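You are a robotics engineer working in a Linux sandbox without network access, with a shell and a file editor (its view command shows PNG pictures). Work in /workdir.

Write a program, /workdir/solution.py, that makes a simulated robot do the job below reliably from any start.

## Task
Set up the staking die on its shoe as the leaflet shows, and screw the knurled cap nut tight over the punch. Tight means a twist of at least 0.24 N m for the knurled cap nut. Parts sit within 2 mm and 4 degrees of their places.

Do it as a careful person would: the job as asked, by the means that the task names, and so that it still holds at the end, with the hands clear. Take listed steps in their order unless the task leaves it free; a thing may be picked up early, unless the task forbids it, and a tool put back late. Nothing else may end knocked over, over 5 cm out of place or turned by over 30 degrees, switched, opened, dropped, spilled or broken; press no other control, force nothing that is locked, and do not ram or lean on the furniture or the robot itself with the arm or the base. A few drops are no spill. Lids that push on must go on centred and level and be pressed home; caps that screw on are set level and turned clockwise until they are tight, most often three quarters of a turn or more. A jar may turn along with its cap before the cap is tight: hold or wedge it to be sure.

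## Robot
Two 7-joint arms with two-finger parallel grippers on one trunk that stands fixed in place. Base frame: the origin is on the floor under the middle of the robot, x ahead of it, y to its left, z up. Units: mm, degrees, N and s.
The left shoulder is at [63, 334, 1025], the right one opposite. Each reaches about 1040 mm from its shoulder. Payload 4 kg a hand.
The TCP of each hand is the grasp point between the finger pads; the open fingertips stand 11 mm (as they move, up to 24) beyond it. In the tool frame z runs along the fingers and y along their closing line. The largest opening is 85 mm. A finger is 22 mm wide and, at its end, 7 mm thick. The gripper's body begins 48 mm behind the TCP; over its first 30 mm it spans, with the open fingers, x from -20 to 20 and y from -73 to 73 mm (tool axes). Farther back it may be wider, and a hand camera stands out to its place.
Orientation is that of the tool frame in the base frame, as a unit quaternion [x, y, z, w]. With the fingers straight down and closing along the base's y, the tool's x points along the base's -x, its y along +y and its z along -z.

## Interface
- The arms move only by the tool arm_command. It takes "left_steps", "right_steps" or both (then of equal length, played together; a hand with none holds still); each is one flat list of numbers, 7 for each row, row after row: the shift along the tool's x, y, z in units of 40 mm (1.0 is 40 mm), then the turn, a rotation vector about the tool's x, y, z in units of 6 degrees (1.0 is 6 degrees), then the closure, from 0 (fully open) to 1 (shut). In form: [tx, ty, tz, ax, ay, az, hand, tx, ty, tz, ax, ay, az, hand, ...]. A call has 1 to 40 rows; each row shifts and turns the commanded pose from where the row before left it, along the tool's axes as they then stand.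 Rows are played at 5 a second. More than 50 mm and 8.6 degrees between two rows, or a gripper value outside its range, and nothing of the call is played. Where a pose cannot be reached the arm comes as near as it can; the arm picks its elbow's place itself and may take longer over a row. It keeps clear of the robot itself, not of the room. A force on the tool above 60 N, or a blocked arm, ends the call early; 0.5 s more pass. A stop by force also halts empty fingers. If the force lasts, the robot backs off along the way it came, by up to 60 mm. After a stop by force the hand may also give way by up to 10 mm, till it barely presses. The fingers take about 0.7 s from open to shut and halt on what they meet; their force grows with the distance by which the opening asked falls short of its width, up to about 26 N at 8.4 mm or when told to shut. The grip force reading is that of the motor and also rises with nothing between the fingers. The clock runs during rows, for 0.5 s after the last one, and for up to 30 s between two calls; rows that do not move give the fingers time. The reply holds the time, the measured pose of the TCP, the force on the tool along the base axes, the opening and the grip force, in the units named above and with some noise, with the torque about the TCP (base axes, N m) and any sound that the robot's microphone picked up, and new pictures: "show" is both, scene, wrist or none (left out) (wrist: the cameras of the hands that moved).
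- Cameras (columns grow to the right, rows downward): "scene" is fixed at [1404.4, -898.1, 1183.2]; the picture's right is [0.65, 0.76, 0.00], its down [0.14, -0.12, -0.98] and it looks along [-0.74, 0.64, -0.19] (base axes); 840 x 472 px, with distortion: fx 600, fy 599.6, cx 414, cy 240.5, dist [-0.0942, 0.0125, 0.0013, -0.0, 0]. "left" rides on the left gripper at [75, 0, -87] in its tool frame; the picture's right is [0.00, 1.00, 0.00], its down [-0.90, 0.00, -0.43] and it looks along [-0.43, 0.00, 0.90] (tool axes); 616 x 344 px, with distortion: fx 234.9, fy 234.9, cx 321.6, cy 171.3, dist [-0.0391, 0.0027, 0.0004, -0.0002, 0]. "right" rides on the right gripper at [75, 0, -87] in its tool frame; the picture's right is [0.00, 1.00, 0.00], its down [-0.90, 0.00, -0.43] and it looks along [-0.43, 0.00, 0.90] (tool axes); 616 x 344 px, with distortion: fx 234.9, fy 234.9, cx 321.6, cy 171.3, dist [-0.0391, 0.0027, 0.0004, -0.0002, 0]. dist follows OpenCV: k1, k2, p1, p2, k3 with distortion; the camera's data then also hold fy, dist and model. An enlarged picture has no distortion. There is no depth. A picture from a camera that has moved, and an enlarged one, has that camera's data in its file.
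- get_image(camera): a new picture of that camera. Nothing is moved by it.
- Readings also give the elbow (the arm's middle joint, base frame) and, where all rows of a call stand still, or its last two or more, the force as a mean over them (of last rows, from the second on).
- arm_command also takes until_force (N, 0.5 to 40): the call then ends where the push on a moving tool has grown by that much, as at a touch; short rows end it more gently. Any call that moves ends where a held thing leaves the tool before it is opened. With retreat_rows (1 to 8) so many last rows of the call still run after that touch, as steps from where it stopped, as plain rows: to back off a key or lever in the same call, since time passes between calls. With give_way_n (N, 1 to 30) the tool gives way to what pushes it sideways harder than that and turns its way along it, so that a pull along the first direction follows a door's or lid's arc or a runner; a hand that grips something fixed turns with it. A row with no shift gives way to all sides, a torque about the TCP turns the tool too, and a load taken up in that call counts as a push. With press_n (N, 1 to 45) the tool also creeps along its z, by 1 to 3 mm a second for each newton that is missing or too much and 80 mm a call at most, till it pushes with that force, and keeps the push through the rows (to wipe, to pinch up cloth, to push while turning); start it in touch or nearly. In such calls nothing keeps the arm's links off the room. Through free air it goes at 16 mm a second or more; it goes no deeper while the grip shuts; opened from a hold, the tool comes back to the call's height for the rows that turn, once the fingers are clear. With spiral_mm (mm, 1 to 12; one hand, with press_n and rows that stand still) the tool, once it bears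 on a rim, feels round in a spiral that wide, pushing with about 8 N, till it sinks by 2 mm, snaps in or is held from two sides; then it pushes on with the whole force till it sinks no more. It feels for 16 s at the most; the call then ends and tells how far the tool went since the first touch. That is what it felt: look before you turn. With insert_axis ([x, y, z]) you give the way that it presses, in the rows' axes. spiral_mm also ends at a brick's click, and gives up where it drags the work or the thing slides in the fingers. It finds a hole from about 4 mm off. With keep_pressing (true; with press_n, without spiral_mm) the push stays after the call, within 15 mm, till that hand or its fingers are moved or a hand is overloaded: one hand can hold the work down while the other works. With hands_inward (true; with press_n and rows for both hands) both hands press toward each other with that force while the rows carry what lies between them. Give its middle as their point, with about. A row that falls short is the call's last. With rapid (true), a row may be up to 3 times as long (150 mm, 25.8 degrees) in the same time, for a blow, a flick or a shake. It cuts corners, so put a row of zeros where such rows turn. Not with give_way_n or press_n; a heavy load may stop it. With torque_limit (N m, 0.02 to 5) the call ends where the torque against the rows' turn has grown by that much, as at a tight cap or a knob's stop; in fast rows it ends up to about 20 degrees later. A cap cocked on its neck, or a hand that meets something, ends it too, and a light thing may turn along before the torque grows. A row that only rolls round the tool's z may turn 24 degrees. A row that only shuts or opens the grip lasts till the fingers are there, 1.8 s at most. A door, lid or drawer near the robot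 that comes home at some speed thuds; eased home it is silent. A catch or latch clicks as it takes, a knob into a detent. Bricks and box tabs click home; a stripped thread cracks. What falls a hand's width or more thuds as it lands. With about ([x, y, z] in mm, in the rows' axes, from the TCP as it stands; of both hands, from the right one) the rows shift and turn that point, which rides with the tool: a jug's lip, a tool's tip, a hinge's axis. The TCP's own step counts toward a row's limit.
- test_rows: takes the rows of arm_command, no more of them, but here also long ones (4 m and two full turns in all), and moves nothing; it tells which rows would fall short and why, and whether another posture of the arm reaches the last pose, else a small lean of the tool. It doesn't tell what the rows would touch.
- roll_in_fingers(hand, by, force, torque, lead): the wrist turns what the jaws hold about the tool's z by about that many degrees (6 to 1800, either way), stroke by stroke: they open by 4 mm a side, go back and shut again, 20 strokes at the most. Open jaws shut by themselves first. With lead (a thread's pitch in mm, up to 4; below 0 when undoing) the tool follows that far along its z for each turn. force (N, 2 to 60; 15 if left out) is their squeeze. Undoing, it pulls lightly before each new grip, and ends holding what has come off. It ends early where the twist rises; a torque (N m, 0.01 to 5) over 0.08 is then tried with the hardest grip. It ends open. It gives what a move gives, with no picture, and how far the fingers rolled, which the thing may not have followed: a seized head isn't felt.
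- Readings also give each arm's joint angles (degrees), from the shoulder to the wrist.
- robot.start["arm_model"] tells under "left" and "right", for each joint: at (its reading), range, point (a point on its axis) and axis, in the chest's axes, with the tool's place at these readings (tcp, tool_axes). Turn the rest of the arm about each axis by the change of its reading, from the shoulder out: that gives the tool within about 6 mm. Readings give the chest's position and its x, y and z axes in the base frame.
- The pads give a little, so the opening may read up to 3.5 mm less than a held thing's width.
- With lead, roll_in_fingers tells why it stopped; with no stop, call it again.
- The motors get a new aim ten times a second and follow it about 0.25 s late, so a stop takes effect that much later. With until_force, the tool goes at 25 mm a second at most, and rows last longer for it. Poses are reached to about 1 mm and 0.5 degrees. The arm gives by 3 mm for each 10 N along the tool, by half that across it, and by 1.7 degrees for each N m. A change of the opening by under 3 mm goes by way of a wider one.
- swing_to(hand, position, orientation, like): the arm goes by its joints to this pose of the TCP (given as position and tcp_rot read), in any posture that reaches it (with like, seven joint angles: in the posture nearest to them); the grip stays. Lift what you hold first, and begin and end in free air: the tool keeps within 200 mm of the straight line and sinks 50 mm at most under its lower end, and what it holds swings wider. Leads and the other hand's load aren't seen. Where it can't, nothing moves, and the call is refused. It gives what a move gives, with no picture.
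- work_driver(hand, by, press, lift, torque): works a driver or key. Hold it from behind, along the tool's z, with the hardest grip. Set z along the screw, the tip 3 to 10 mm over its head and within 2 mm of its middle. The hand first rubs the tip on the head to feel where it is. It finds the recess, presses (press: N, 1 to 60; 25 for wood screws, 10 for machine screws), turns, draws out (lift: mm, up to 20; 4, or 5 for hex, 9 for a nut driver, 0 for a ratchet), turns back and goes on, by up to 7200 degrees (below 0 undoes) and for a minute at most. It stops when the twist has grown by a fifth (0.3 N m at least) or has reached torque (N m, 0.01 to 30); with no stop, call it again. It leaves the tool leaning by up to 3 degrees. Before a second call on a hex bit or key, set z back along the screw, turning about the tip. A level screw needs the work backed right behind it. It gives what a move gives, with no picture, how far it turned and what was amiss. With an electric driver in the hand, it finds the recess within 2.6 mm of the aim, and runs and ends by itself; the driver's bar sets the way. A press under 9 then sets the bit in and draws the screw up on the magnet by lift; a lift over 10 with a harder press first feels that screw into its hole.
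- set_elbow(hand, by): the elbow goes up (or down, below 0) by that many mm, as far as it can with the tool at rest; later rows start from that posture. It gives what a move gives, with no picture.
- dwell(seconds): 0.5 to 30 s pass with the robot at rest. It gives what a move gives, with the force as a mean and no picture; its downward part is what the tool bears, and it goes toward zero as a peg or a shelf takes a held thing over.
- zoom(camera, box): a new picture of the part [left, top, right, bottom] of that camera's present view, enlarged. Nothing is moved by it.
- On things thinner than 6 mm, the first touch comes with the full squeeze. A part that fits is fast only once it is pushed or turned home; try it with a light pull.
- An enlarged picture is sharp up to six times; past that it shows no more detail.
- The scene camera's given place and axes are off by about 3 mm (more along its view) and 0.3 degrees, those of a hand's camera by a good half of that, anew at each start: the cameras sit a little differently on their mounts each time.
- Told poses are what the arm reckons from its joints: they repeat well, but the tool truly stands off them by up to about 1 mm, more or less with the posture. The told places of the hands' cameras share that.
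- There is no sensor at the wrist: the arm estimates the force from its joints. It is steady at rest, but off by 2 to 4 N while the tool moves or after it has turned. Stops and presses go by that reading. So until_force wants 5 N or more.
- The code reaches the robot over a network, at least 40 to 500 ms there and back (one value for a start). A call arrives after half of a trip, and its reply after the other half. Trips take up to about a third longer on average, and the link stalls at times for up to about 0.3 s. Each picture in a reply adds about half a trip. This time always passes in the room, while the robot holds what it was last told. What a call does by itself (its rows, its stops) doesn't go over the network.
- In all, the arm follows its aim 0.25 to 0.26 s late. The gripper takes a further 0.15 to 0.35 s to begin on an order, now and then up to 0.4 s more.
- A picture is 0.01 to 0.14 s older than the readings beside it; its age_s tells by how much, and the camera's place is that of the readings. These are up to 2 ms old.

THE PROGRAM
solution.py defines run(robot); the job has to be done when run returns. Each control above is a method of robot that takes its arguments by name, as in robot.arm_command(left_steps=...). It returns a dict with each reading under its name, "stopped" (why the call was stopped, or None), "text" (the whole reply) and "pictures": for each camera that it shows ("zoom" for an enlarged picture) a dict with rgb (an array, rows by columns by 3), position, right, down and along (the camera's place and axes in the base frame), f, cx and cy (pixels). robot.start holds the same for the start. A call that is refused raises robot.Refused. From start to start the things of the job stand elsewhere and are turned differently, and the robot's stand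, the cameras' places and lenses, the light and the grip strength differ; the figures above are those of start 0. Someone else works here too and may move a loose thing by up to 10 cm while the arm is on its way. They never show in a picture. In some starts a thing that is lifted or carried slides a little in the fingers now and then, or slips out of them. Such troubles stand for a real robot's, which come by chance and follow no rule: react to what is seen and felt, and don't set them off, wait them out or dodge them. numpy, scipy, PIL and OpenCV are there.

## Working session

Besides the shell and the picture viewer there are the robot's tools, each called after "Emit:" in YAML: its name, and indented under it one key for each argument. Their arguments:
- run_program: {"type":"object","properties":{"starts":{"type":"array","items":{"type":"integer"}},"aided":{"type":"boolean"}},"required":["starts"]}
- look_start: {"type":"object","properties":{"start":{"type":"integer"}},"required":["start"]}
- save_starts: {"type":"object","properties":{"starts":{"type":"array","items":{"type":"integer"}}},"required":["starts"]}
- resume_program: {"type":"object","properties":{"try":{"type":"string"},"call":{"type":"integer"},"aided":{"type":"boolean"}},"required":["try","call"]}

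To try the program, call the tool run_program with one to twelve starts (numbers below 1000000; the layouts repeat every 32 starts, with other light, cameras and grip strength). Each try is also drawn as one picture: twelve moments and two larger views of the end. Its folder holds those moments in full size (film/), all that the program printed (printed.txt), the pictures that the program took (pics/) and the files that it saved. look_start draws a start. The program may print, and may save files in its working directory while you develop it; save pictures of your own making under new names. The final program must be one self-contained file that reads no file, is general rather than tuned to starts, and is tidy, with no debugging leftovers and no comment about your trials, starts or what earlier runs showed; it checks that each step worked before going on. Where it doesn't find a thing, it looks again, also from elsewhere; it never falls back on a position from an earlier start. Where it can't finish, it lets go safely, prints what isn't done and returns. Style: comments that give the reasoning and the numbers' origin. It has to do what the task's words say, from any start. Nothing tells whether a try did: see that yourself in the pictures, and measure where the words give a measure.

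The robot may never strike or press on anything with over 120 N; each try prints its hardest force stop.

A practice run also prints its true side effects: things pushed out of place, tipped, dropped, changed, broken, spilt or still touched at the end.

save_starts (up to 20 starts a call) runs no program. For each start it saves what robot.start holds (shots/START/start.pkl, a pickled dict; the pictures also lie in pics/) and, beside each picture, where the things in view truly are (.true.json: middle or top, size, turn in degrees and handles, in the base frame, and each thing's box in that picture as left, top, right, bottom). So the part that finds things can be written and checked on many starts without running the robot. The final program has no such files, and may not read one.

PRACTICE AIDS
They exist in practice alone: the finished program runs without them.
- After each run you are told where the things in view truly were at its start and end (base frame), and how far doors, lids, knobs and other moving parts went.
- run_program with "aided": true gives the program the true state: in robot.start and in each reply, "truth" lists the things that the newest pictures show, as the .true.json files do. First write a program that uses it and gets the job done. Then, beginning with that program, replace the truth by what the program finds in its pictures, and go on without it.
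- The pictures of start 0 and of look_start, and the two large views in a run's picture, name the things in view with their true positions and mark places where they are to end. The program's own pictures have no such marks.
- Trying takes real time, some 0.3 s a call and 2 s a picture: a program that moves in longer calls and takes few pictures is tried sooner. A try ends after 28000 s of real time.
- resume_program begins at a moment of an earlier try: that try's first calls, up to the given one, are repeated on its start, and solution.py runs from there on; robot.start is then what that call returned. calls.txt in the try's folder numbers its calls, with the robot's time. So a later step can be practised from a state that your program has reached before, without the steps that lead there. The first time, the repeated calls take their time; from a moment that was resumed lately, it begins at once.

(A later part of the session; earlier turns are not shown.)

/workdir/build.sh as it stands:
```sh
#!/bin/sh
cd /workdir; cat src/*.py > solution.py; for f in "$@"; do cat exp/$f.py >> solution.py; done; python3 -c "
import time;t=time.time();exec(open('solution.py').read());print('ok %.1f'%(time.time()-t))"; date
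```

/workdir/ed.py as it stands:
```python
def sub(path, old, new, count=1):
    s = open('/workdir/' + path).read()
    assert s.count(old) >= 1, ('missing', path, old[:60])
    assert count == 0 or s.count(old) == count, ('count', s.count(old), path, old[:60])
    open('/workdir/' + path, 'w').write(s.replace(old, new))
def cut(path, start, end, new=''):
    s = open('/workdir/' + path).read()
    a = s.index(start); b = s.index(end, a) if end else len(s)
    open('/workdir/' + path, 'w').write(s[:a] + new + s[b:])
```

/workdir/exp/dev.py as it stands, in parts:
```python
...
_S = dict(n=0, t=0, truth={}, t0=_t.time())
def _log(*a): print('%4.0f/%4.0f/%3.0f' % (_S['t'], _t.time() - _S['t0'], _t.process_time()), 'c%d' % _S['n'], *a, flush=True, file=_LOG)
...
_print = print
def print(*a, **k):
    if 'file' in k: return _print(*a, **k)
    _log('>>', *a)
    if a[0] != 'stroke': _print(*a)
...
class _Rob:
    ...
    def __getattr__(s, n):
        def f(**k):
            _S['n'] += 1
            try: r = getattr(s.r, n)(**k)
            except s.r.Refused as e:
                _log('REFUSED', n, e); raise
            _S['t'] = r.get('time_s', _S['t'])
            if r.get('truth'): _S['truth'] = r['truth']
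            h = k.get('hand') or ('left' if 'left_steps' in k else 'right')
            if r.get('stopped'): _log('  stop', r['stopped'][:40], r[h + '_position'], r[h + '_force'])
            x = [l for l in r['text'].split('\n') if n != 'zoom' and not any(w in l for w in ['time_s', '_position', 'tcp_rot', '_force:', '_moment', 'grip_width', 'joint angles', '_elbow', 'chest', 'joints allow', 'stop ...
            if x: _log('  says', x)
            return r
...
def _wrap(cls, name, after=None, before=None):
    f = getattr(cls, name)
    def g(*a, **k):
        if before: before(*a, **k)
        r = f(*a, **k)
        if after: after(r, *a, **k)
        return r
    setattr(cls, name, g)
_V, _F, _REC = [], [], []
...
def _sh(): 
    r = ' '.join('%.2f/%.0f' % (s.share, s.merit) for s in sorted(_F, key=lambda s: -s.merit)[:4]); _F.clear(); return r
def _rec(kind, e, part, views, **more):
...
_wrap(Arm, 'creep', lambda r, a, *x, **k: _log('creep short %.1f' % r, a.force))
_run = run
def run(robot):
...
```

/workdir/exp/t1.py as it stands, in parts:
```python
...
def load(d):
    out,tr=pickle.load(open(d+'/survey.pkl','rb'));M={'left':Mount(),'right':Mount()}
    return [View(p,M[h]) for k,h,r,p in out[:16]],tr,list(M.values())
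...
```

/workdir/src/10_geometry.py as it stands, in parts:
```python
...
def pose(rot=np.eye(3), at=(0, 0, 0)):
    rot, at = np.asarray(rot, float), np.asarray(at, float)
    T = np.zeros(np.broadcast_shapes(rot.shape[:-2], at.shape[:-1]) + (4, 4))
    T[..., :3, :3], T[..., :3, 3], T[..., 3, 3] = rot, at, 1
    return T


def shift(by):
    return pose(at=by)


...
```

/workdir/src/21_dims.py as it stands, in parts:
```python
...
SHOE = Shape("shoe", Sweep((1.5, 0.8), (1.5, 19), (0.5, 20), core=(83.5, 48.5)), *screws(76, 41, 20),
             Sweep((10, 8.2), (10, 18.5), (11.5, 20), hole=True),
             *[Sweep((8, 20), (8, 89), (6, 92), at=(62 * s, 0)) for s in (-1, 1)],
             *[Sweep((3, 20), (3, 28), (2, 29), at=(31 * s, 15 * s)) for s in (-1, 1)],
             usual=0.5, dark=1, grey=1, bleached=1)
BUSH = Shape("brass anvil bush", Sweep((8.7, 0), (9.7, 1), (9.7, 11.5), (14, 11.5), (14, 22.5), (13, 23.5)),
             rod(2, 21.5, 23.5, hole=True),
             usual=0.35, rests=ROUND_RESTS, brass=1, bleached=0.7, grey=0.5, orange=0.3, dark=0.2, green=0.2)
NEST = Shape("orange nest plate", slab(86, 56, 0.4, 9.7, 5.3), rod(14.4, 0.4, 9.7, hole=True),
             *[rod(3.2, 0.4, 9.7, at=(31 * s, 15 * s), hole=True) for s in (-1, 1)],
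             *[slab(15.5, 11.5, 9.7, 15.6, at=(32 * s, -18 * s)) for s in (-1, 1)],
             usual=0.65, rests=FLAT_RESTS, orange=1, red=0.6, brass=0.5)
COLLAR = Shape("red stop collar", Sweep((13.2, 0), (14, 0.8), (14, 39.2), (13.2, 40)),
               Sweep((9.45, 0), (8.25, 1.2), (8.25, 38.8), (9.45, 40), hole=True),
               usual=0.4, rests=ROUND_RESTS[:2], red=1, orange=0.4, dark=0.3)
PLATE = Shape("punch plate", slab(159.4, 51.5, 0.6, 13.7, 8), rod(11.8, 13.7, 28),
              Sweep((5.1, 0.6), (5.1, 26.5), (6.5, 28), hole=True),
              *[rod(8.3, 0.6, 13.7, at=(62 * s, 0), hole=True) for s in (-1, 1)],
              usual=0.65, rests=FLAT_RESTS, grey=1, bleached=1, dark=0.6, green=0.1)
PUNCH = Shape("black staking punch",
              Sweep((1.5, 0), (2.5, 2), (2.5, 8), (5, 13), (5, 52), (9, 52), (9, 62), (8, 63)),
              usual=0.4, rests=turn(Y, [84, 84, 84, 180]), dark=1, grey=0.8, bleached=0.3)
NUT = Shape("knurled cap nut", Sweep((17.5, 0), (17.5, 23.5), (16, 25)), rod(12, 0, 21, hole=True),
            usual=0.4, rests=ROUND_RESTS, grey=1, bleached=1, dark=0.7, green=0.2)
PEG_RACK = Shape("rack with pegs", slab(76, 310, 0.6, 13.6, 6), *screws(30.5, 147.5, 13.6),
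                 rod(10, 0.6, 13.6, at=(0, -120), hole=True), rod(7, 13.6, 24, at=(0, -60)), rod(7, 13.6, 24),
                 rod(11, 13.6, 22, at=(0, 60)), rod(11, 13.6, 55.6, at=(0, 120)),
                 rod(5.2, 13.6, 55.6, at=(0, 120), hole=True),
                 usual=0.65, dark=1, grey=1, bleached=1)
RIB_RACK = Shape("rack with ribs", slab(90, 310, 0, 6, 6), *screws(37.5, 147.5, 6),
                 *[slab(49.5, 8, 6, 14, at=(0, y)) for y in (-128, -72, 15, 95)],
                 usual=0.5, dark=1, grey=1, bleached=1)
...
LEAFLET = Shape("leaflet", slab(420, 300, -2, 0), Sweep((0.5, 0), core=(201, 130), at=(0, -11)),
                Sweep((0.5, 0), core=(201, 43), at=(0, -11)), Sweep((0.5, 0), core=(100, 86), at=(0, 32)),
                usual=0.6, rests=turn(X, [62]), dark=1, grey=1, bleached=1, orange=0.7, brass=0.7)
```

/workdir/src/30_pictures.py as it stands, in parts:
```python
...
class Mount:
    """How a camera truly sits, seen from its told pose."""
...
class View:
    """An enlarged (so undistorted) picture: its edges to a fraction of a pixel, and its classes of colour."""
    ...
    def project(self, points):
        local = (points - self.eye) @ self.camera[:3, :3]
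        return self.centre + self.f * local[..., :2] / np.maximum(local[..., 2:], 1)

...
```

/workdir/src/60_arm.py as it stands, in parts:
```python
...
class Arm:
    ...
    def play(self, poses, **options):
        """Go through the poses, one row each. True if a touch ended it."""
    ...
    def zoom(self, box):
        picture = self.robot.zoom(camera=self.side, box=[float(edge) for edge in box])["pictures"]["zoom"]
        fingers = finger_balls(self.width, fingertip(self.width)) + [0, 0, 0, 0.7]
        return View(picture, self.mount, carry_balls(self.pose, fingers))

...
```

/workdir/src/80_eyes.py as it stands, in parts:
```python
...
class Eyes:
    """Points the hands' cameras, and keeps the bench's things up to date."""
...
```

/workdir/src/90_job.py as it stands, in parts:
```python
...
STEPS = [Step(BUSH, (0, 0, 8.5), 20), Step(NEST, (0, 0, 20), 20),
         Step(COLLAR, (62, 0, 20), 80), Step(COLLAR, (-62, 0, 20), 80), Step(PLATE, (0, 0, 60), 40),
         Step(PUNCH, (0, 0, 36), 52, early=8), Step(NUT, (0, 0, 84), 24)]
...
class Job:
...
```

Emit:
run_program:
  starts: [65,352,354,355,356,359,360,361,362,368,369,373]
  aided: true

```text
start 65: the program crashed; ended at 782 s after 287 calls; force stops 0; side effects: die cap is still touched; picture: runs/021_start65/film.png
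truly, at the start (base frame, mm): brass anvil bush middle [511.0, -72.0, 752.0], turned 142.0 degrees; orange nest plate middle [342.0, -50.0, 762.0], turned 103.0 degrees; punch plate middle [399.0, 138.0, 764.0], turned 15.0 degrees; black staking punch middle [578.0, -36.0, 747.0], turned -57.0 degrees; red stop collar middle [576.0, 158.0, 760.0], turned 49.0 degrees; red stop collar middle [604.0, -102.0, 760.0], turned -126.0 degrees; knurled cap nut middle [460.0, -129.0, 752.0], turned -11.0 degrees; leaflet middle [549.0, 330.0, 873.0], turned 6.0 degrees
truly, at the end (base frame, mm): brass anvil bush middle [515.0, 55.0, 760.0], turned 149.0 degrees; orange nest plate middle [515.0, 55.0, 768.0], turned -180.0 degrees; punch plate middle [515.0, 55.0, 814.0], turned 0.0 degrees; black staking punch middle [515.0, 55.0, 807.0], turned -165.0 degrees; red stop collar middle [453.0, 55.0, 780.0], turned 34.0 degrees; red stop collar middle [577.0, 55.0, 780.0], turned -85.0 degrees; knurled cap nut middle [515.0, 55.0, 830.0], turned 10.0 degrees; leaflet middle [549.0, 330.0, 873.0], turned 6.0 degrees; scorched impeller middle [878.0, -15.0, 756.0], turned 0.0 degrees
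red stop collar: it is not where it was; looking again
Traceback (most recent call last):
  File "solution.py", line 1655, in run
    try: _run(_Rob(robot))
         ~~~~^^^^^^^^^^^^^
  File "solution.py", line 1570, in run
    job.screw_down(job.settled[-1])
    ~~~~~~~~~~~~~~^^^^^^^^^^^^^^^^^
  File "solution.py", line 1555, in screw_down
    print(arm.moment)
    ~~~~~^^^^^^^^^^^^
  File "solution.py", line 1592, in print
    if a[0] != 'stroke': _print(*a)
       ^^^^^^^^^^^^^^^^
ValueError: The truth value of an array with more than one element is ambiguous. Use a.any() or a.all()

start 352: the program crashed; ended at 516 s after 240 calls; force stops 0; side effects: die cap is still touched; picture: runs/021_start352/film.png
truly, at the start (base frame, mm): brass anvil bush middle [549.0, 258.0, 752.0], turned -163.0 degrees; orange nest plate middle [321.0, -37.0, 755.0], turned -13.0 degrees; punch plate middle [333.0, 151.0, 768.0], turned 45.0 degrees; black staking punch middle [613.0, 55.0, 747.0], turned -178.0 degrees; red stop collar middle [533.0, -15.0, 760.0], turned 144.0 degrees; red stop collar middle [449.0, 228.0, 760.0], turned -69.0 degrees; knurled cap nut middle [441.0, 291.0, 752.0], turned 42.0 degrees; leaflet middle [490.0, 457.0, 873.0], turned 2.0 degrees
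truly, at the end (base frame, mm): brass anvil bush middle [515.0, 155.0, 760.0], turned 174.0 degrees; orange nest plate middle [515.0, 155.0, 768.0], turned 0.0 degrees; punch plate middle [515.0, 155.0, 814.0], turned 0.0 degrees; black staking punch middle [515.0, 155.0, 807.0], turned 147.0 degrees; red stop collar middle [577.0, 155.0, 780.0], turned 152.0 degrees; red stop collar middle [453.0, 155.0, 780.0], turned -82.0 degrees; knurled cap nut middle [515.0, 155.0, 834.0], turned 122.0 degrees; leaflet middle [490.0, 457.0, 873.0], turned 2.0 degrees; scorched impeller middle [878.0, 85.0, 756.0], turned 0.0 degrees
black staking punch: the left arm found no clear way; looking again
black staking punch: the left arm found no clear way; looking again
Traceback (most recent call last):
  File "solution.py", line 1655, in run
    try: _run(_Rob(robot))
         ~~~~^^^^^^^^^^^^^
  File "solution.py", line 1570, in run
    job.screw_down(job.settled[-1])
    ~~~~~~~~~~~~~~^^^^^^^^^^^^^^^^^
  File "solution.py", line 1555, in screw_down
    print(arm.moment)
    ~~~~~^^^^^^^^^^^^
  File "solution.py", line 1592, in print
    if a[0] != 'stroke': _print(*a)
       ^^^^^^^^^^^^^^^^
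ValueError: The truth value of an array with more than one element is ambiguous. Use a.any() or a.all()

start 354: the program ran to its end; ended at 886 s after 352 calls; force stops 0; side effects: none; picture: runs/021_start354/film.png
truly, at the start (base frame, mm): brass anvil bush middle [607.0, -132.0, 752.0], turned 133.0 degrees; orange nest plate middle [400.0, -56.0, 757.0], turned 18.0 degrees; punch plate middle [467.0, 82.0, 768.0], turned 49.0 degrees; black staking punch middle [842.0, 25.0, 747.0], turned -20.0 degrees; red stop collar middle [694.0, -33.0, 754.0], turned 91.0 degrees; red stop collar middle [620.0, -80.0, 760.0], turned -167.0 degrees; knurled cap nut middle [508.0, -38.0, 756.0], turned -156.0 degrees; leaflet middle [622.0, 302.0, 873.0], turned 3.0 degrees
truly, at the end (base frame, mm): brass anvil bush middle [615.0, 55.0, 760.0], turned 120.0 degrees; orange nest plate middle [615.0, 55.0, 768.0], turned 0.0 degrees; punch plate middle [615.0, 55.0, 814.0], turned 0.0 degrees; black staking punch middle [615.0, 55.0, 807.0], turned -177.0 degrees; red stop collar middle [553.0, 55.0, 780.0], turned 63.0 degrees; red stop collar middle [677.0, 55.0, 780.0], turned -140.0 degrees; knurled cap nut middle [508.0, -38.0, 756.0], turned -156.0 degrees; leaflet middle [622.0, 302.0, 873.0], turned 3.0 degrees
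red stop collar: it is not where it was; looking again
black staking punch: it is not where it was; looking again
black staking punch: it slipped out of the fingers; looking again
black staking punch: stopped in row 1 (right hand): the held thing left the tool; the commanded pose is now the measured one; looking again
black staking punch: it is not where it was; looking again
black staking punch: the fingers find no room to take it; looking again
black staking punch: the fingers find no room to take it; looking again
black staking punch: the fingers find no room to take it; looking again
black staking punch: it is not where it was; looking again
black staking punch: the fingers find no room to take it; looking again
black staking punch: the fingers find no room to take it; looking again
black staking punch: the fingers find no room to take it; looking again
black staking punch: the fingers find no room to take it; looking again
Stopped, as the black staking punch would not go into its place. Not done: black staking punch, knurled cap nut, tightening the cap nut.

start 355: the program ran to its end; ended at 672 s after 346 calls; force stops 0; side effects: none; picture: runs/021_start355/film.png
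truly, at the start (base frame, mm): brass anvil bush middle [547.0, 19.0, 752.0], turned 30.0 degrees; orange nest plate middle [631.0, -31.0, 748.0], turned 161.0 degrees; punch plate middle [508.0, 245.0, 757.0], turned -1.0 degrees; black staking punch middle [791.0, -27.0, 747.0], turned -19.0 degrees; red stop collar middle [631.0, 227.0, 760.0], turned 99.0 degrees; red stop collar middle [800.0, 275.0, 754.0], turned -89.0 degrees; knurled cap nut middle [696.0, 171.0, 766.0], turned -43.0 degrees; leaflet middle [633.0, 401.0, 873.0], turned 3.0 degrees
truly, at the end (base frame, mm): 
punch plate: the fingers did not get hold of it; looking again
punch plate: the fingers did not get hold of it; looking again
punch plate: the fingers did not get hold of it; looking again
punch plate: the fingers did not get hold of it; looking again
punch plate: the fingers did not get hold of it; looking again
punch plate: the fingers did not get hold of it; looking again
punch plate: the fingers did not get hold of it; looking again
punch plate: the fingers did not get hold of it; looking again
punch plate: the fingers did not get hold of it; looking again
punch plate: the fingers did not get hold of it; looking again
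punch plate: the fingers did not get hold of it; looking again
punch plate: the fingers did not get hold of it; looking again
punch plate: the fingers did not get hold of it; looking again
punch plate: the fingers did not get hold of it; looking again
Stopped, as the punch plate would not go into its place. Not done: punch plate, black staking punch, knurled cap nut, tightening the cap nut.

start 356: the program crashed; ended at 831 s after 385 calls; force stops 0; side effects: die cap is still touched; picture: runs/021_start356/film.png
truly, at the start (base frame, mm): brass anvil bush middle [680.0, -10.0, 752.0], turned -138.0 degrees; orange nest plate middle [389.0, 57.0, 752.0], turned -78.0 degrees; punch plate middle [532.0, 261.0, 758.0], turned -26.0 degrees; black staking punch middle [566.0, 57.0, 747.0], turned -131.0 degrees; red stop collar middle [655.0, 55.0, 760.0], turned -100.0 degrees; red stop collar middle [857.0, 72.0, 760.0], turned 27.0 degrees; knurled cap nut middle [808.0, -64.0, 758.0], turned 1.0 degrees; leaflet middle [605.0, 436.0, 873.0], turned 2.0 degrees
truly, at the end (base frame, mm): brass anvil bush middle [615.0, 155.0, 760.0], turned -109.0 degrees; orange nest plate middle [615.0, 155.0, 768.0], turned 0.0 degrees; punch plate middle [615.0, 155.0, 814.0], turned 0.0 degrees; black staking punch middle [615.0, 155.0, 807.0], turned -160.0 degrees; red stop collar middle [677.0, 155.0, 780.0], turned -93.0 degrees; red stop collar middle [553.0, 155.0, 780.0], turned 68.0 degrees; knurled cap nut middle [615.0, 155.0, 830.0], turned 33.0 degrees; leaflet middle [605.0, 436.0, 873.0], turned 2.0 degrees; scorched impeller middle [978.0, 85.0, 756.0], turned 0.0 degrees
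black staking punch: it does not slide into its place; looking again
knurled cap nut: the right arm found no clear way; looking again
Traceback (most recent call last):
  File "solution.py", line 1655, in run
    try: _run(_Rob(robot))
         ~~~~^^^^^^^^^^^^^
  File "solution.py", line 1570, in run
    job.screw_down(job.settled[-1])
    ~~~~~~~~~~~~~~^^^^^^^^^^^^^^^^^
  File "solution.py", line 1555, in screw_down
    print(arm.moment)
    ~~~~~^^^^^^^^^^^^
  File "solution.py", line 1592, in print
    if a[0] != 'stroke': _print(*a)
       ^^^^^^^^^^^^^^^^
ValueError: The truth value of an array with more than one element is ambiguous. Use a.any() or a.all()

start 359: the program ran to its end; ended at 474 s after 204 calls; force stops 0; side effects: none; picture: runs/021_start359/film.png
truly, at the start (base frame, mm): brass anvil bush middle [776.0, -35.0, 753.0], turned 143.0 degrees; orange nest plate middle [380.0, -85.0, 762.0], turned 86.0 degrees; punch plate middle [450.0, 118.0, 762.0], turned -104.0 degrees; black staking punch middle [588.0, -108.0, 747.0], turned 18.0 degrees; red stop collar middle [684.0, -149.0, 760.0], turned -19.0 degrees; red stop collar middle [746.0, 195.0, 760.0], turned -92.0 degrees; knurled cap nut middle [637.0, -38.0, 752.0], turned -143.0 degrees; leaflet middle [582.0, 349.0, 873.0], turned 7.0 degrees
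truly, at the end (base frame, mm): brass anvil bush middle [565.0, 55.0, 760.0], turned -128.0 degrees; orange nest plate middle [380.0, -85.0, 762.0], turned 86.0 degrees; punch plate middle [450.0, 118.0, 762.0], turned -104.0 degrees; black staking punch middle [588.0, -108.0, 747.0], turned 18.0 degrees; red stop collar middle [684.0, -149.0, 760.0], turned -19.0 degrees; red stop collar middle [746.0, 195.0, 760.0], turned -92.0 degrees; knurled cap nut middle [637.0, -38.0, 752.0], turned -143.0 degrees; leaflet middle [582.0, 349.0, 873.0], turned 7.0 degrees
orange nest plate: the fingers find no room to take it; looking again
orange nest plate: the fingers find no room to take it; looking again
orange nest plate: the fingers find no room to take it; looking again
orange nest plate: the fingers find no room to take it; looking again
orange nest plate: the fingers find no room to take it; looking again
orange nest plate: the fingers find no room to take it; looking again
orange nest plate: the fingers find no room to take it; looking again
orange nest plate: the fingers find no room to take it; looking again
orange nest plate: the fingers find no room to take it; looking again
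orange nest plate: the fingers find no room to take it; looking again
orange nest plate: the fingers find no room to take it; looking again
orange nest plate: the fingers find no room to take it; looking again
orange nest plate: the fingers find no room to take it; looking again
orange nest plate: the fingers find no room to take it; looking again
Stopped, as the orange nest plate would not go into its place. Not done: orange nest plate, red stop collar, red stop collar, punch plate, black staking punch, knurled cap nut, tightening the cap nut.

start 360: the program crashed; ended at 707 s after 348 calls; force stops 0; side effects: die cap is still touched; picture: runs/021_start360/film.png
truly, at the start (base frame, mm): brass anvil bush middle [637.0, 66.0, 752.0], turned -162.0 degrees; orange nest plate middle [428.0, -99.0, 748.0], turned 103.0 degrees; punch plate middle [412.0, 91.0, 767.0], turned 94.0 degrees; black staking punch middle [865.0, -136.0, 747.0], turned 103.0 degrees; red stop collar middle [768.0, -153.0, 760.0], turned -84.0 degrees; red stop collar middle [542.0, -180.0, 760.0], turned 165.0 degrees; knurled cap nut middle [692.0, -80.0, 766.0], turned 113.0 degrees; leaflet middle [775.0, 225.0, 873.0], turned -39.0 degrees
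truly, at the end (base frame, mm): brass anvil bush middle [580.0, -7.0, 760.0], turned -178.0 degrees; orange nest plate middle [580.0, -7.0, 768.0], turned 135.0 degrees; punch plate middle [580.0, -7.0, 814.0], turned 135.0 degrees; red stop collar middle [624.0, -51.0, 780.0], turned -109.0 degrees; red stop collar middle [536.0, 37.0, 780.0], turned 162.0 degrees; knurled cap nut middle [580.0, -7.0, 836.0], turned 46.0 degrees; leaflet middle [775.0, 225.0, 873.0], turned -39.0 degrees; scorched impeller middle [787.0, -313.0, 756.0], turned -45.0 degrees
orange nest plate: it is not where it was; looking again
red stop collar: it slipped out of the fingers; looking again
black staking punch: it slipped out of the fingers; looking again
black staking punch: it slipped out of the fingers; looking again
Traceback (most recent call last):
  File "solution.py", line 1655, in run
    try: _run(_Rob(robot))
         ~~~~^^^^^^^^^^^^^
  File "solution.py", line 1570, in run
    job.screw_down(job.settled[-1])
    ~~~~~~~~~~~~~~^^^^^^^^^^^^^^^^^
  File "solution.py", line 1555, in screw_down
    print(arm.moment)
    ~~~~~^^^^^^^^^^^^
  File "solution.py", line 1592, in print
    if a[0] != 'stroke': _print(*a)
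       ^^^^^^^^^^^^^^^^
ValueError: The truth value of an array with more than one element is ambiguous. Use a.any() or a.all()

start 361: the program crashed; ended at 698 s after 304 calls; force stops 0; side effects: die cap is still touched; picture: runs/021_start361/film.png
truly, at the start (base frame, mm): brass anvil bush middle [550.0, -15.0, 752.0], turned -27.0 degrees; orange nest plate middle [345.0, -91.0, 755.0], turned 104.0 degrees; punch plate middle [445.0, 18.0, 762.0], turned -92.0 degrees; black staking punch middle [785.0, 116.0, 753.0], turned 67.0 degrees; red stop collar middle [605.0, 206.0, 760.0], turned 127.0 degrees; red stop collar middle [630.0, -59.0, 760.0], turned -175.0 degrees; knurled cap nut middle [775.0, -129.0, 760.0], turned 82.0 degrees; leaflet middle [607.0, 363.0, 873.0], turned 2.0 degrees
truly, at the end (base frame, mm): brass anvil bush middle [565.0, 55.0, 760.0], turned -5.0 degrees; orange nest plate middle [565.0, 55.0, 768.0], turned -180.0 degrees; punch plate middle [565.0, 55.0, 814.0], turned 180.0 degrees; black staking punch middle [565.0, 55.0, 807.0], turned 156.0 degrees; red stop collar middle [503.0, 55.0, 780.0], turned 105.0 degrees; red stop collar middle [627.0, 55.0, 780.0], turned -162.0 degrees; knurled cap nut middle [565.0, 55.0, 833.0], turned 72.0 degrees; leaflet middle [607.0, 363.0, 873.0], turned 2.0 degrees; scorched impeller middle [928.0, -15.0, 756.0], turned 0.0 degrees
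Traceback (most recent call last):
  File "solution.py", line 1655, in run
    try: _run(_Rob(robot))
         ~~~~^^^^^^^^^^^^^
  File "solution.py", line 1570, in run
    job.screw_down(job.settled[-1])
    ~~~~~~~~~~~~~~^^^^^^^^^^^^^^^^^
  File "solution.py", line 1555, in screw_down
    print(arm.moment)
    ~~~~~^^^^^^^^^^^^
  File "solution.py", line 1592, in print
    if a[0] != 'stroke': _print(*a)
       ^^^^^^^^^^^^^^^^
ValueError: The truth value of an array with more than one element is ambiguous. Use a.any() or a.all()

start 362: the program crashed; ended at 915 s after 449 calls; force stops 0; side effects: die cap is still touched; picture: runs/021_start362/film.png
truly, at the start (base frame, mm): brass anvil bush middle [579.0, 77.0, 752.0], turned -109.0 degrees; orange nest plate middle [472.0, 62.0, 759.0], turned 154.0 degrees; punch plate middle [526.0, 274.0, 758.0], turned 0.0 degrees; black staking punch middle [889.0, 137.0, 747.0], turned -63.0 degrees; red stop collar middle [775.0, 148.0, 774.0], turned -107.0 degrees; red stop collar middle [696.0, -13.0, 760.0], turned 102.0 degrees; knurled cap nut middle [686.0, 69.0, 752.0], turned 33.0 degrees; leaflet middle [605.0, 450.0, 873.0], turned -7.0 degrees
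truly, at the end (base frame, mm): brass anvil bush middle [615.0, 155.0, 760.0], turned -87.0 degrees; orange nest plate middle [615.0, 155.0, 768.0], turned -180.0 degrees; punch plate middle [615.0, 155.0, 814.0], turned 0.0 degrees; black staking punch middle [615.0, 156.0, 807.0], turned -98.0 degrees; red stop collar middle [553.0, 155.0, 780.0], turned -84.0 degrees; red stop collar middle [677.0, 155.0, 780.0], turned 129.0 degrees; knurled cap nut middle [615.0, 156.0, 836.0], turned -63.0 degrees; leaflet middle [605.0, 450.0, 873.0], turned -7.0 degrees; scorched impeller middle [978.0, 85.0, 756.0], turned 0.0 degrees
black staking punch: it does not slide into its place; looking again
black staking punch: it does not slide into its place; looking again
black staking punch: it slipped out of the fingers; looking again
black staking punch: stopped (right hand): the held thing left the tool; the commanded pose is now the measured one; looking again
knurled cap nut: it slipped out of the fingers; looking again
Traceback (most recent call last):
  File "solution.py", line 1655, in run
    try: _run(_Rob(robot))
         ~~~~^^^^^^^^^^^^^
  File "solution.py", line 1570, in run
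    job.screw_down(job.settled[-1])
    ~~~~~~~~~~~~~~^^^^^^^^^^^^^^^^^
  File "solution.py", line 1555, in screw_down
    print(arm.moment)
    ~~~~~^^^^^^^^^^^^
  File "solution.py", line 1592, in print
    if a[0] != 'stroke': _print(*a)
       ^^^^^^^^^^^^^^^^
ValueError: The truth value of an array with more than one element is ambiguous. Use a.any() or a.all()

start 368: the program ran to its end; ended at 718 s after 369 calls; force stops 0; side effects: none; picture: runs/021_start368/film.png
truly, at the start (base frame, mm): brass anvil bush middle [727.0, -7.0, 752.0], turned 33.0 degrees; orange nest plate middle [465.0, 14.0, 748.0], turned -162.0 degrees; punch plate middle [348.0, 191.0, 765.0], turned 111.0 degrees; black staking punch middle [618.0, 172.0, 754.0], turned -93.0 degrees; red stop collar middle [560.0, -60.0, 760.0], turned 73.0 degrees; red stop collar middle [605.0, -16.0, 754.0], turned -90.0 degrees; knurled cap nut middle [438.0, 240.0, 752.0], turned -140.0 degrees; leaflet middle [502.0, 417.0, 873.0], turned 3.0 degrees
truly, at the end (base frame, mm): brass anvil bush middle [515.0, 105.0, 760.0], turned 36.0 degrees; orange nest plate middle [515.0, 105.0, 768.0], turned 180.0 degrees; punch plate middle [348.0, 191.0, 765.0], turned 111.0 degrees; black staking punch middle [618.0, 172.0, 754.0], turned -93.0 degrees; red stop collar middle [577.0, 105.0, 780.0], turned 88.0 degrees; red stop collar middle [605.0, -16.0, 754.0], turned -90.0 degrees; knurled cap nut middle [438.0, 240.0, 752.0], turned -140.0 degrees; leaflet middle [502.0, 417.0, 873.0], turned 3.0 degrees
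Stopped, as the red stop collar would not go into its place. Not done: red stop collar, red stop collar, punch plate, black staking punch, knurled cap nut, tightening the cap nut.

start 369: the program crashed; ended at 703 s after 285 calls; force stops 0; side effects: die cap is still touched; picture: runs/021_start369/film.png
truly, at the start (base frame, mm): brass anvil bush middle [449.0, -82.0, 752.0], turned -111.0 degrees; orange nest plate middle [576.0, -51.0, 748.0], turned 178.0 degrees; punch plate middle [409.0, -5.0, 764.0], turned -179.0 degrees; black staking punch middle [619.0, 95.0, 747.0], turned 3.0 degrees; red stop collar middle [756.0, -2.0, 760.0], turned -167.0 degrees; red stop collar middle [548.0, 195.0, 760.0], turned -40.0 degrees; knurled cap nut middle [688.0, -104.0, 759.0], turned 87.0 degrees; leaflet middle [569.0, 371.0, 873.0], turned 12.0 degrees
truly, at the end (base frame, mm): brass anvil bush middle [515.0, 105.0, 760.0], turned -104.0 degrees; orange nest plate middle [515.0, 105.0, 768.0], turned 180.0 degrees; punch plate middle [515.0, 105.0, 814.0], turned 180.0 degrees; black staking punch middle [515.0, 105.0, 807.0], turned -140.0 degrees; red stop collar middle [577.0, 105.0, 780.0], turned -171.0 degrees; red stop collar middle [453.0, 105.0, 780.0], turned -38.0 degrees; knurled cap nut middle [515.0, 105.0, 830.0], turned 140.0 degrees; leaflet middle [569.0, 371.0, 873.0], turned 12.0 degrees; scorched impeller middle [878.0, 35.0, 756.0], turned 0.0 degrees
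Traceback (most recent call last):
  File "solution.py", line 1655, in run
    try: _run(_Rob(robot))
         ~~~~^^^^^^^^^^^^^
  File "solution.py", line 1570, in run
    job.screw_down(job.settled[-1])
    ~~~~~~~~~~~~~~^^^^^^^^^^^^^^^^^
  File "solution.py", line 1555, in screw_down
    print(arm.moment)
    ~~~~~^^^^^^^^^^^^
  File "solution.py", line 1592, in print
    if a[0] != 'stroke': _print(*a)
       ^^^^^^^^^^^^^^^^
ValueError: The truth value of an array with more than one element is ambiguous. Use a.any() or a.all()

start 373: the program crashed; ended at 735 s after 346 calls; force stops 0; side effects: none; picture: runs/021_start373/film.png
truly, at the start (base frame, mm): brass anvil bush middle [651.0, -93.0, 753.0], turned 36.0 degrees; orange nest plate middle [364.0, -42.0, 758.0], turned -66.0 degrees; punch plate middle [513.0, 128.0, 767.0], turned -19.0 degrees; black staking punch middle [678.0, -291.0, 747.0], turned -55.0 degrees; red stop collar middle [407.0, -150.0, 760.0], turned 48.0 degrees; red stop collar middle [498.0, -129.0, 760.0], turned 133.0 degrees; knurled cap nut middle [531.0, -184.0, 758.0], turned 48.0 degrees
truly, at the end (base frame, mm): brass anvil bush middle [580.0, -7.0, 760.0], turned 46.0 degrees; orange nest plate middle [580.0, -7.0, 768.0], turned -45.0 degrees; punch plate middle [580.0, -7.0, 814.0], turned -45.0 degrees; black staking punch middle [456.0, -57.0, 747.0], turned 25.0 degrees; red stop collar middle [536.0, 37.0, 780.0], turned 68.0 degrees; red stop collar middle [624.0, -51.0, 780.0], turned 153.0 degrees; knurled cap nut middle [531.0, -184.0, 758.0], turned 48.0 degrees; leaflet middle [832.0, 158.0, 873.0], turned -53.0 degrees
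black staking punch: it slipped out of the fingers; looking again
black staking punch: it slipped out of the fingers; looking again
black staking punch: it slipped out of the fingers; looking again
black staking punch: it has slid too far in the fingers; looking again
Traceback (most recent call last):
  File "solution.py", line 1655, in run
    try: _run(_Rob(robot))
         ~~~~^^^^^^^^^^^^^
  File "solution.py", line 1569, in run
    job.install(step)
    ~~~~~~~~~~~^^^^^^
  File "solution.py", line 1391, in install
    self.pick(part, move)
    ~~~~~~~~~^^^^^^^^^^^^
  File "solution.py", line 1458, in pick
    arm.grip(self.opening(part, move.tool, width))
    ~~~~~~~~^^^^^^^^^^^^^^^^^^^^^^^^^^^^^^^^^^^^^^
  File "solution.py", line 932, in grip
    self.play([self.pose] * 2)
    ~~~~~~~~~^^^^^^^^^^^^^^^^^
  File "solution.py", line 909, in play
    if self.after(self.robot.arm_command(**{f"{self.side}_steps": rows.ravel().tolist()}, **options)):
       ~~~~~~~~~~^^^^^^^^^^^^^^^^^^^^^^^^^^^^^^^^^^^^^^^^^^^^^^^^^^^^^^^^^^^^^^^^^^^^^^^^^^^^^^^^^^^^
  File "solution.py", line 895, in after
    self.bench.lose(self.load)
    ~~~~~~~~~~~~~~~^^^^^^^^^^^
  File "solution.py", line 672, in lose
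    self.things.remove(thing)
    ~~~~~~~~~~~~~~~~~~^^^^^^^
ValueError: list.remove(x): x not in list
```

```bash
cd /workdir; cat > lg.sh <<'EOF'
#!/bin/sh
# lg.sh run pattern nlines : compact log from first match
grep -m1 -A${3:-20} -- "$2" /workdir/runs/$1/log.txt | sed -E 's/^ *[0-9]+\/ *[0-9]+\/ *[0-9]+ //; s/black staking |orange |brass anvil |red stop |knurled cap //; s/\.0\b//g; s/  +/ /g; s/; looking again//; s/\[ /[/g' | grep -v "stop stopped in row" | cut -c1-${4:-170}
EOF
chmod +x lg.sh; ./lg.sh 021_start354 "inspect black" 36; echo; ./lg.sh 021_start355 "inspect punch" 6; echo; ./lg.sh 021_start359 "add leaf" 7;echo; ./lg.sh 021_start368 "inspect red" 22
```

```text
c214 inspect punch True [840.1 26.3 747.3] y-110 t84.2 0.60/273 0.60/268 0.60/268 0.26/65 [([842, 25, 747], 84)]
c214 plan right cost 7 w10 lean 47 th 38 STATION [588. -68. 746.8] y-90 t84
c219 >> punch: it is not where it was
c227 inspect punch True [841.3 25. 745.3] y-110 t84.3 0.57/251 0.56/248 0.52/221 0.39/147 [([842, 25, 747], 84)]
c227 plan right cost 8.1 w10 lean 47 th 38 STATION [588. -68. 746.8] y-90 t84
c233 creep short 1.4 [3.8 -1.3 1.6]
c234 took 10 23.7 last look 0.58/140
c237 load shift [-1.8 -0.7 0.7] turn [0.1 7.2 -0. ] [587.1 -67.4 775.4] y-89 t91.4 0.39/46 0.40/44 [([586, -67, 779], 86)]
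c239 load shift [-0.3 0.4 -0.9] turn [-0. -0.4 -0. ] [587.5 -67.6 777.4] y-90 t83.6 0.38/43 0.40/41 [([587, -66, 780], 79)]
c241 creep short 0.6 [1.7 -0.7 0.6]
c250 inspect punch True [587.2 -66.3 745.3] y-91 t84.4 0.58/259 0.58/259 0.58/259 0.32/104 [([587, -66, 747], 84)]
c250 plan right cost 1.1 w18 lean 2 th 82 
c254 creep short 1 [0.8 0.5 1. ]
c255 took 17.3 23.9 last look 0.55/133
c260 load shift [2.7 1.1 -0.9] turn [-0. -0.9 0.2] [612.5 55.4 865.5] y82 t1.1 0.56/120 0.56/120 [([613, 57, 866], 1)]
c262 creep short 1.5 [0.3 -4.4 1.3]
c271 inspect punch True [615.4 54.7 806.7] y78 t0.5 0.61/137 0.50/122 0.39/60 0.32/57 [([615, 56, 807], 0)]
c271 plan right cost 2.9 w18 lean 23 th 23 
c275 creep short 0.8 [0.2 -0.3 0.3]
c276 took 17.3 24.4 last look 0.59/78
c277 >> punch: it slipped out of the fingers
c278 >> punch: stopped in row 1 (right hand): the held thing left the tool; the commanded pose is now the measured one
c283 add punch [658.1 203. 752. ] y174 t90 0.29/47 0.34/45 0.35/45 0.23/38
c289 inspect punch True [678.7 216.9 794.4] y-6 t178.1 0.26/44 0.19/25 0.19/23 0.19/20 [([615, 55, 807], 0)]
c289 plan left cost 6.8 w10 lean 54 th 128 STATION [588. -68. 746.8] y45 t84
c293 >> punch: it is not where it was
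c301 inspect punch True [697. 220.8 757.5] y6 t98.1 0.34/56 0.33/55 0.33/54 0.30/52 [([615, 55, 807], 0)]
c301 >> punch: the fingers find no room to take it
c307 inspect punch True [698.2 218.1 755.2] y4 t90.2 0.38/75 0.32/58 0.33/56 0.36/53 [([615, 55, 807], 0)]
c307 >> punch: the fingers find no room to take it
c313 inspect punch True [697.3 218.2 755.8] y4 t86.9 0.37/72 0.35/60 0.25/39 0.09/-12 [([615, 55, 807], 0)]
c313 >> punch: the fingers find no room to take it
c319 inspect punch True [701.1 219.3 780.7] y-179 t125 0.30/81 0.29/74 0.30/73 0.28/54 [([615, 55, 807], 0)]
c319 plan right cost 4.9 w10 lean 45 th 105 STATION [588. -68. 746.8] y135 t84
c325 >> punch: it is not where it was
c333 inspect punch True [724.3 219.3 758.2] y5 t90.6 0.29/55 0.28/54 0.28/51 0.33/50 [([615, 55, 807], 0)]

c154 inspect punch plate True [507.4 245.9 758.1] y-1 t2.4 0.76/1273 0.75/1240 0.75/1240 [([508, 245, 757], 2)]
c154 plan left cost 1.1 w52 lean 2 th 0 
c159 creep short 5.9 [-0.6 -0.1 0.6]
c161 >> punch plate: the fingers did not get hold of it
c168 inspect punch plate True [507.5 245.6 758. ] y-1 t2.3 0.76/1262 0.76/1262 0.76/1262 [([508, 245, 757], 2)]

c26 add leaflet [581. 323.3 885.1] y-83 t62 0.56/1906 0.56/1906 0.56/1904 0.38/1531
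c26 add shoe [563.8 54.5 784.7] y0 t0 0.50/2390 0.50/2387 0.50/2384 0.49/2286
c39 calibrated [564.8 54.4 739.4] 0.01 0.56/7192 [(array([0.5, -1.1, 1.5]), array([0.7, 0.9, -0.2])), (array([-1.3, -1. , 2.1]), array([-0.7, -0.9, 0.8]))]
c39 add rack with pegs [724.4 19.7 767.6] y0 t0.1 0.72/2938 0.72/2938 0.72/2936 0.58/2222
c39 add rack with ribs [533.2 291.4 745.3] y97 t0 0.34/1299 0.34/1299 0.48/926 0.48/926
c39 add nest plate [380.1 -86.1 761.7] y86 t0.4 0.70/1129 0.70/1128 0.70/1128 0.64/825
c39 add punch plate [450. 117.4 762.1] y76 t15.5 0.78/2355 0.78/2355 0.77/2341
c39 add bush [775.5 -34.9 752. ] y94 t6.6 0.43/322 0.42/314 0.42/312

c101 inspect collar True [558.8 -59.8 759.3] y67 t0.1 0.58/392 0.58/391 0.56/372 0.50/320 [([560, -60, 760], 0), ([605, -16, 754], 90)]
c101 plan left cost 0.3 w28 lean 0 th 0 
c106 creep short 0.3 [1.7 1.4 1. ]
c107 took 27.7 31.7 last look 0.42/143
c112 load shift [-0.4 0.4 1. ] turn [0.1 -0.1 0. ] [576.9 105. 858. ] y69 t0.2 0.56/185 0.56/185 [([578, 106, 859], 0), ([605, -16, 754], 90)]
c114 creep short 1.3 [-5.6 -2.8 3.1]
c123 inspect collar True [576.7 104.8 780.9] y-128 t0.1 0.69/396 0.69/396 0.69/394 0.67/386 [([577, 106, 780], 0), ([605, -16, 754], 90)]
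c123 plan left cost 0.3 w28 lean 0 th 0 
c127 creep short 1.4 [-1.7 0.1 0.4]
c128 took 28.1 31.8 last look 0.50/151
c131 load shift [-0.9 0.1 2.7] turn [-0.3 0. -0. ] [574.3 105.3 855.7] y-126 t0.3 0.58/193 0.58/192 [([576, 106, 857], 0), ([605, -16, 754], 90)]
c133 creep short 1.7 [2.5 -1.6 7.7]
c142 inspect collar True [576.6 104.8 781.6] y-129 t0.1 0.62/353 0.62/352 0.62/352 0.62/352 [([577, 105, 780], 0), ([605, -16, 754], 90)]
c142 plan left cost 0.3 w28 lean 0 th 0 
c146 creep short 1.2 [-1.7 -1.9 0.4]
c147 took 28.1 32 last look 0.48/144
c150 load shift [-1.1 0.5 3. ] turn [-0.1 -0. -0. ] [575.6 104.9 855. ] y-126 t0.1 0.57/188 0.57/187 [([577, 106, 856], 0), ([605, -16, 754], 90)]
c152 creep short 1.9 [-2.2 0.9 4.6]
c161 inspect collar True [576.8 104.9 781.4] y-127 t0.1 0.65/370 0.65/370 0.65/369 0.65/369 [([577, 105, 780], 0), ([605, -16, 754], 90)]
c161 plan left cost 0.3 w28 lean 0 th 0 
c165 creep short 1.7 [-1.1 -2.3 -0.5]
c166 took 27.7 32.1 last look 0.44/128
c169 load shift [-1.4 0.4 2.5] turn [0.3 -0.2 0. ] [575.4 105.3 855.6] y-126 t0.1 0.58/192 0.58/192 [([577, 106, 857], 0), ([605, -16, 754], 90)]
```

```bash
cd /workdir && grep -A4 -m1 "c154 plan" runs/021_start355/log.txt | cut -c14-150; for s in 356 362 360 373; do echo $s; ./lg.sh 021_start$s "inspect black" 52 200 | grep -v "add \|nut" | sed -E 's/( [0-9.]+\/[0-9-]+)( [0-9.]+\/[0-9-]+)+/\1/' | head -24; done
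```

```text
 c154 plan left cost 1.1 w52 lean 2 th 0 
 c158   stop stopped in row 15 (left hand): the force [508.5, 244.9, 772.9] [0.7, 0.9, 1.4]
 c159   stop stopped in row 2 (left hand): the force  [508.6, 244.7, 773.3] [-0.6, -0.1, 0.6]
 c159 creep short 5.9 [-0.6 -0.1  0.6]
 c161 >> punch plate: the fingers did not get hold of it; looking again
356
c174 inspect punch True [565.8 57.3 747.3] y139 t83.9 0.56/248 [([566, 57, 747], 84)]
c174 plan right cost 0.9 w18 lean 1 th 82 
c179 creep short 1.1 [0.3 0.1 -0.8]
c180 took 18 43.5 last look 0.55/134
c186 load shift [0.1 1. 2.7] turn [0.1 -0.1 -0.7] [613.9 157.4 865.6] y96 t0.9 0.59/126 [([614, 155, 865], 1)]
c189 creep short 7.9 [-2.4 1.3 0.3]
c191 load shift [-0.4 0.2 0.5] turn [-0.1 -2.1 0.5] [616.3 154.9 865.9] y96 t1.7 0.59/125 [([617, 152, 866], 1)]
c194 creep short 9.2 [-0.6 0.6 1.6]
c196 load shift [0.2 -0.1 0.3] turn [-0. -0.3 0.1] [615.8 155.1 864.8] y96 t0.4 0.60/125 [([616, 153, 865], 0)]
c199 creep short 8.9 [-1.4 0.7 1.3]
c201 load shift [-0.6 -0. 0.3] turn [0. -1.9 -0.1] [616. 154.6 866. ] y96 t1.3 0.59/123 [([617, 152, 866], 1)]
c204 creep short 9.4 [-2.4 0.4 9.9]
c206 load shift [-0.3 -0.2 1.5] turn [0. -2.7 -0.1] [615.6 154.5 856.1] y96 t1.6 0.59/116 [([616, 152, 856], 2)]
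c207 >> punch: it does not slide into its place
c209 REFUSED swing_to it found no way there; nothing moved
c211 REFUSED swing_to it found no way there; nothing moved
c213 REFUSED swing_to it found no way there; nothing moved
c215 REFUSED swing_to it found no way there; nothing moved
c217 REFUSED swing_to it found no way there; nothing moved
c219 REFUSED swing_to it found no way there; nothing moved
c221 REFUSED swing_to it found no way there; nothing moved
c224 REFUSED swing_to it found no way there; nothing moved
c229 load shift [0.9 -0.9 -0.3] turn [-0. 0.3 0. ] [564.1 35.5 775.2] y-0 t84.1 0.51/104 [([564, 35, 777], 84)]
c231 creep short 1.5 [0.2 1.1 1. ]
362
c202 inspect punch True [888.7 136.5 746.8] y-153 t84.2 0.52/222 [([889, 137, 747], 84)]
c202 plan left cost 2 w18 lean 32 th 52 
c206 creep short 0.5 [-0.5 0.2 0.6]
c207 took 18.2 34.3 last look 0.57/136
c210 REFUSED swing_to it found no way there; nothing moved
c214 load shift [0.4 0.5 1.2] turn [-0.4 0.8 0.5] [615.1 156.4 865.2] y27 t1.1 0.50/99 [([613, 156, 865], 1)]
c217 creep short 7.2 [1.1 -0.8 1.3]
c219 load shift [0.3 0. -0.1] turn [-0.1 -1.5 0.2] [614.4 154.8 866.1] y28 t1.6 0.47/94 [([613, 155, 866], 1)]
c222 creep short 6.9 [0.8 -0.8 0.4]
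c224 load shift [-0. -0.9 0.3] turn [0. -0.2 -0. ] [615.3 156.8 865.8] y28 t0.2 0.51/102 [([614, 157, 866], 0)]
c227 creep short 6.4 [2.4 -0.3 9.6]
c229 load shift [-1. -0.6 0.5] turn [0.4 -3.2 -0.5] [614.2 155.9 860.5] y27 t2.8 0.50/101 [([613, 157, 860], 3)]
c231 load shift [-0.6 0.7 0.7] turn [0.2 0.2 -0.3] [614.9 156.1 866.1] y28 t0.4 0.52/105 [([614, 156, 866], 1)]
c233 creep short 5.9 [0.7 1.1 8.3]
c234 >> punch: it does not slide into its place
c238 load shift [-1.5 -0.3 1.5] turn [-0.3 -3.5 0.3] [563.3 284.2 773.1] y-136 t80.4 0.54/107 [([563, 285, 774], 80)]
c240 load shift [-0.3 -0.1 0.4] turn [0. -0.1 -0. ] [564.1 283.6 776. ] y-135 t84.1 0.52/103 [([564, 285, 777], 84)]
c242 creep short 0.9 [0.6 -0.8 1. ]
c253 inspect punch True [563.1 284.2 746.1] y-136 t84.4 0.50/213 [([563, 285, 747], 84)]
c253 plan left cost 1 w18 lean 9 th 75 
c257 creep short 0.5 [0.3 -0.8 4.4]
c258 took 18.2 33.8 last look 0.44/98
c263 load shift [-0.3 -0.2 -1.5] turn [-0.1 2. 0.5] [613.8 155.6 866.4] y42 t2.1 0.60/125 [([613, 155, 865], 2)]
c265 creep short 2.4 [1.9 -2.6 3.2]
360
c241 inspect punch True [866.3 -134.7 747.9] y13 t83.9 0.60/268 [([865, -136, 747], 84)]
c241 plan right cost 2.5 w18 lean 29 th 113 STATION [460. -56. 747.2] y0 t84
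c245 creep short 0.6 [0. -0.8 1.6]
c246 took 17.9 41.8 last look 0.51/117
c251 load shift [-0.1 -0.2 0.4] turn [0.1 1.4 -0.2] [459.8 -55. 776.8] y0 t82.8 0.51/101 [([458, -56, 776], 83)]
c253 creep short 1.4 [-1.5 0.9 3. ]
c262 inspect punch True [459.7 -56.1 747.6] y-1 t84.1 0.58/259 [([459, -57, 747], 84)]
c262 plan left cost 0.9 w18 lean 2 th 82 
c267 creep short 1 [-2.4 2.6 2. ]
c268 took 17.6 41.9 last look 0.50/115
c270 >> punch: it slipped out of the fingers
c281 inspect punch True [471.4 -28.8 747.4] y12 t84 0.57/249 [([471, -29, 747], 84)]
c281 plan left cost 1.3 w18 lean 1 th 83 
c286 creep short 0.6 [-0.3 0.6 1.4]
c287 took 17.6 41.4 last look 0.52/124
c293 load shift [0.5 -0.3 2.1] turn [0.1 -0.5 -0.6] [582.3 -6.1 867.2] y-147 t0.8 0.56/117 [([581, -6, 867], 1)]
c296 creep short 6 [-0.4 1.2 0. ]
c298 load shift [-0.4 -0.3 0.1] turn [0. -0.4 -0.1] [580.2 -6.2 866.9] y-147 t0.2 0.56/115 [([579, -7, 866], 1)]
c301 creep short 7.3 [-0.4 -0.4 1.4]
c302 >> punch: it slipped out of the fingers
c314 inspect punch True [579.7 -6.7 807.7] y45 t0.1 0.75/213 [([579, -7, 807], 0)]
c322 plan right cost 0.4 w36 lean 1 th 0 
c327 creep short 0.9 [-1.4 -0.6 0.1]
c328 took 35.6 42.2 last look 0.54/159
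373
c184 inspect punch True [677.4 -289.8 746.5] y-145 t84.2 0.61/275 [([678, -291, 747], 84)]
c184 plan right cost 0.9 w18 lean 9 th 75 
c189 creep short 1.2 [-1.6 -0.7 1.6]
c190 took 18.1 35 last look 0.54/130
c192 >> punch: it slipped out of the fingers
c203 inspect punch True [653.1 -248.1 746.9] y56 t84.3 0.54/237 [([653, -249, 747], 84)]
c203 plan right cost 4.2 w18 lean 16 th 90 
c207 creep short 0.8 [-0.2 0.7 -0.5]
c208 took 17 34.7 last look 0.52/121
c211 REFUSED swing_to it found no way there; nothing moved
c213 REFUSED swing_to it found no way there; nothing moved
c215 REFUSED swing_to it found no way there; nothing moved
c217 REFUSED swing_to it found no way there; nothing moved
c219 REFUSED swing_to it found no way there; nothing moved
c221 REFUSED swing_to it found no way there; nothing moved
c223 REFUSED swing_to it found no way there; nothing moved
c225 REFUSED swing_to it found no way there; nothing moved
c227 REFUSED swing_to it found no way there; nothing moved
c230 REFUSED swing_to it found no way there; nothing moved
c231 says ['right hand out of reach, approached as far as the arm can: row 11 (row 11: joint 6 at its end (1 is at the shoulder); short by 17 mm and 7 degrees)']
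c232 REFUSED swing_to it found no way there; nothing moved
c235 REFUSED swing_to it found no way there; nothing moved
c236 says ['heard: thud']
c236 >> punch: it slipped out of the fingers
```

```bash
cd /workdir && python3 - <<'EOF'
from ed import *
cut('exp/dev.py',"_run = run",None,'''_SH = {s.name: s for s in [SHOE, LEAFLET, PEG_RACK, RIB_RACK, PLATE, NEST, COLLAR, BUSH, NUT, PUNCH]}
class _P(_pk.Pickler):
    def persistent_id(s, o): return o.name if isinstance(o, Shape) else None
class _U(_pk.Unpickler):
    def persistent_load(s, n): return _SH[n]
def _job(r, j, *a): _S['job'] = j
_wrap(Job, '__init__', _job)
def _snap(*a):
    import gzip
    j = _S['job']; b = {k: v for k, v in j.bench.__dict__.items() if k != 'cells'}
    b['inland'] = b['inland'].astype('float16'); b['clutter'] = [(h, d.astype('float16')) for h, d in b['clutter']]
    with gzip.open('snap%03d.gz' % _S['n'], 'wb', 1) as f: _P(f).dump((b, j.eyes.shoe, j.settled, [(a.mount.error, a.closure, a.joints) for a in j.arms]))
_wrap(Eyes, 'locate', None, _snap); _wrap(Job, 'screw_down', None, _snap); _wrap(Job, 'plan', None, _snap)
def _restore(j, path):
    import gzip
    b, j.eyes.shoe, j.settled, arms = _U(gzip.open(path)).load(); j.bench.__dict__.update(b)
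    j.bench.inland = j.bench.inland.astype(float); j.bench.clutter = [(h, d.astype(float)) for h, d in j.bench.clutter]
    for a, (m, c, q) in zip(j.arms, arms): a.mount.error, a.closure = m, c
    return [q for m, c, q in arms]
def _resume(path):
    def survey(e, *a): _restore(_S['job'], path)
    Eyes.survey = survey; inst = Job.install
    Job.install = lambda j, step: None if len(j.settled) > [s is step for s in STEPS].index(True) else inst(j, step)
_run = run
def run(robot):
    try: _run(_Rob(robot))
    except Exception as e:
        _log(_tb.format_exc()); _print('CRASH', repr(e))
    finally:
        _log('end'); _pk.dump(_REC, open('rec.pkl', 'wb'))
''')
sub('exp/dev.py',"    if a[0] != 'stroke': _print(*a)","    if str(a[0])[:4] in ('Done', 'Stop'): _print(str(a[0])[:100])")
sub('exp/dev.py',"_log('REFUSED', n, e); raise","_log('REFUSED', n, str(e)[:30], [a.joints for a in _S['job'].arms if a.side == k.get('hand')], np.array(k.get('like', 0)), np.array(k.get('position', 0))); raise")
sub('exp/dev.py',"[:4]); _F.clear()","[:2]); _F.clear()")
EOF
cat > exp/q.py <<'EOF'

def run(robot):
    j=Job(_Rob(robot));a=j.arms[0];print(a.pose,a.width,a.kinematics.low,a.kinematics.high);a.closure=1-a.width/85
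    p=robot.start['pictures'] or robot.get_image(camera='scene')['pictures']
    _Im.fromarray(robot.zoom(camera='left',box=[170,150,470,320])['pictures']['zoom']['rgb']).save('/workdir/v/x0.png')
    v=View(robot.get_image(camera='scene')['pictures']['scene'],Mount());c=v.project(a.pose[:3,3])
    _Im.fromarray(robot.zoom(camera='scene',box=[*(c-[70,55]),*(c+[70,25])])['pictures']['zoom']['rgb']).save('/workdir/v/x1.png')
    T=a.pose
    for d in range(1,8):
        a.play([shift(-d*Z)@T]*3);print(a.pose[:3,3],a.force,a.moment,a.width)
EOF
./build.sh dev q
```

```text
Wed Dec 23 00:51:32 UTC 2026
```

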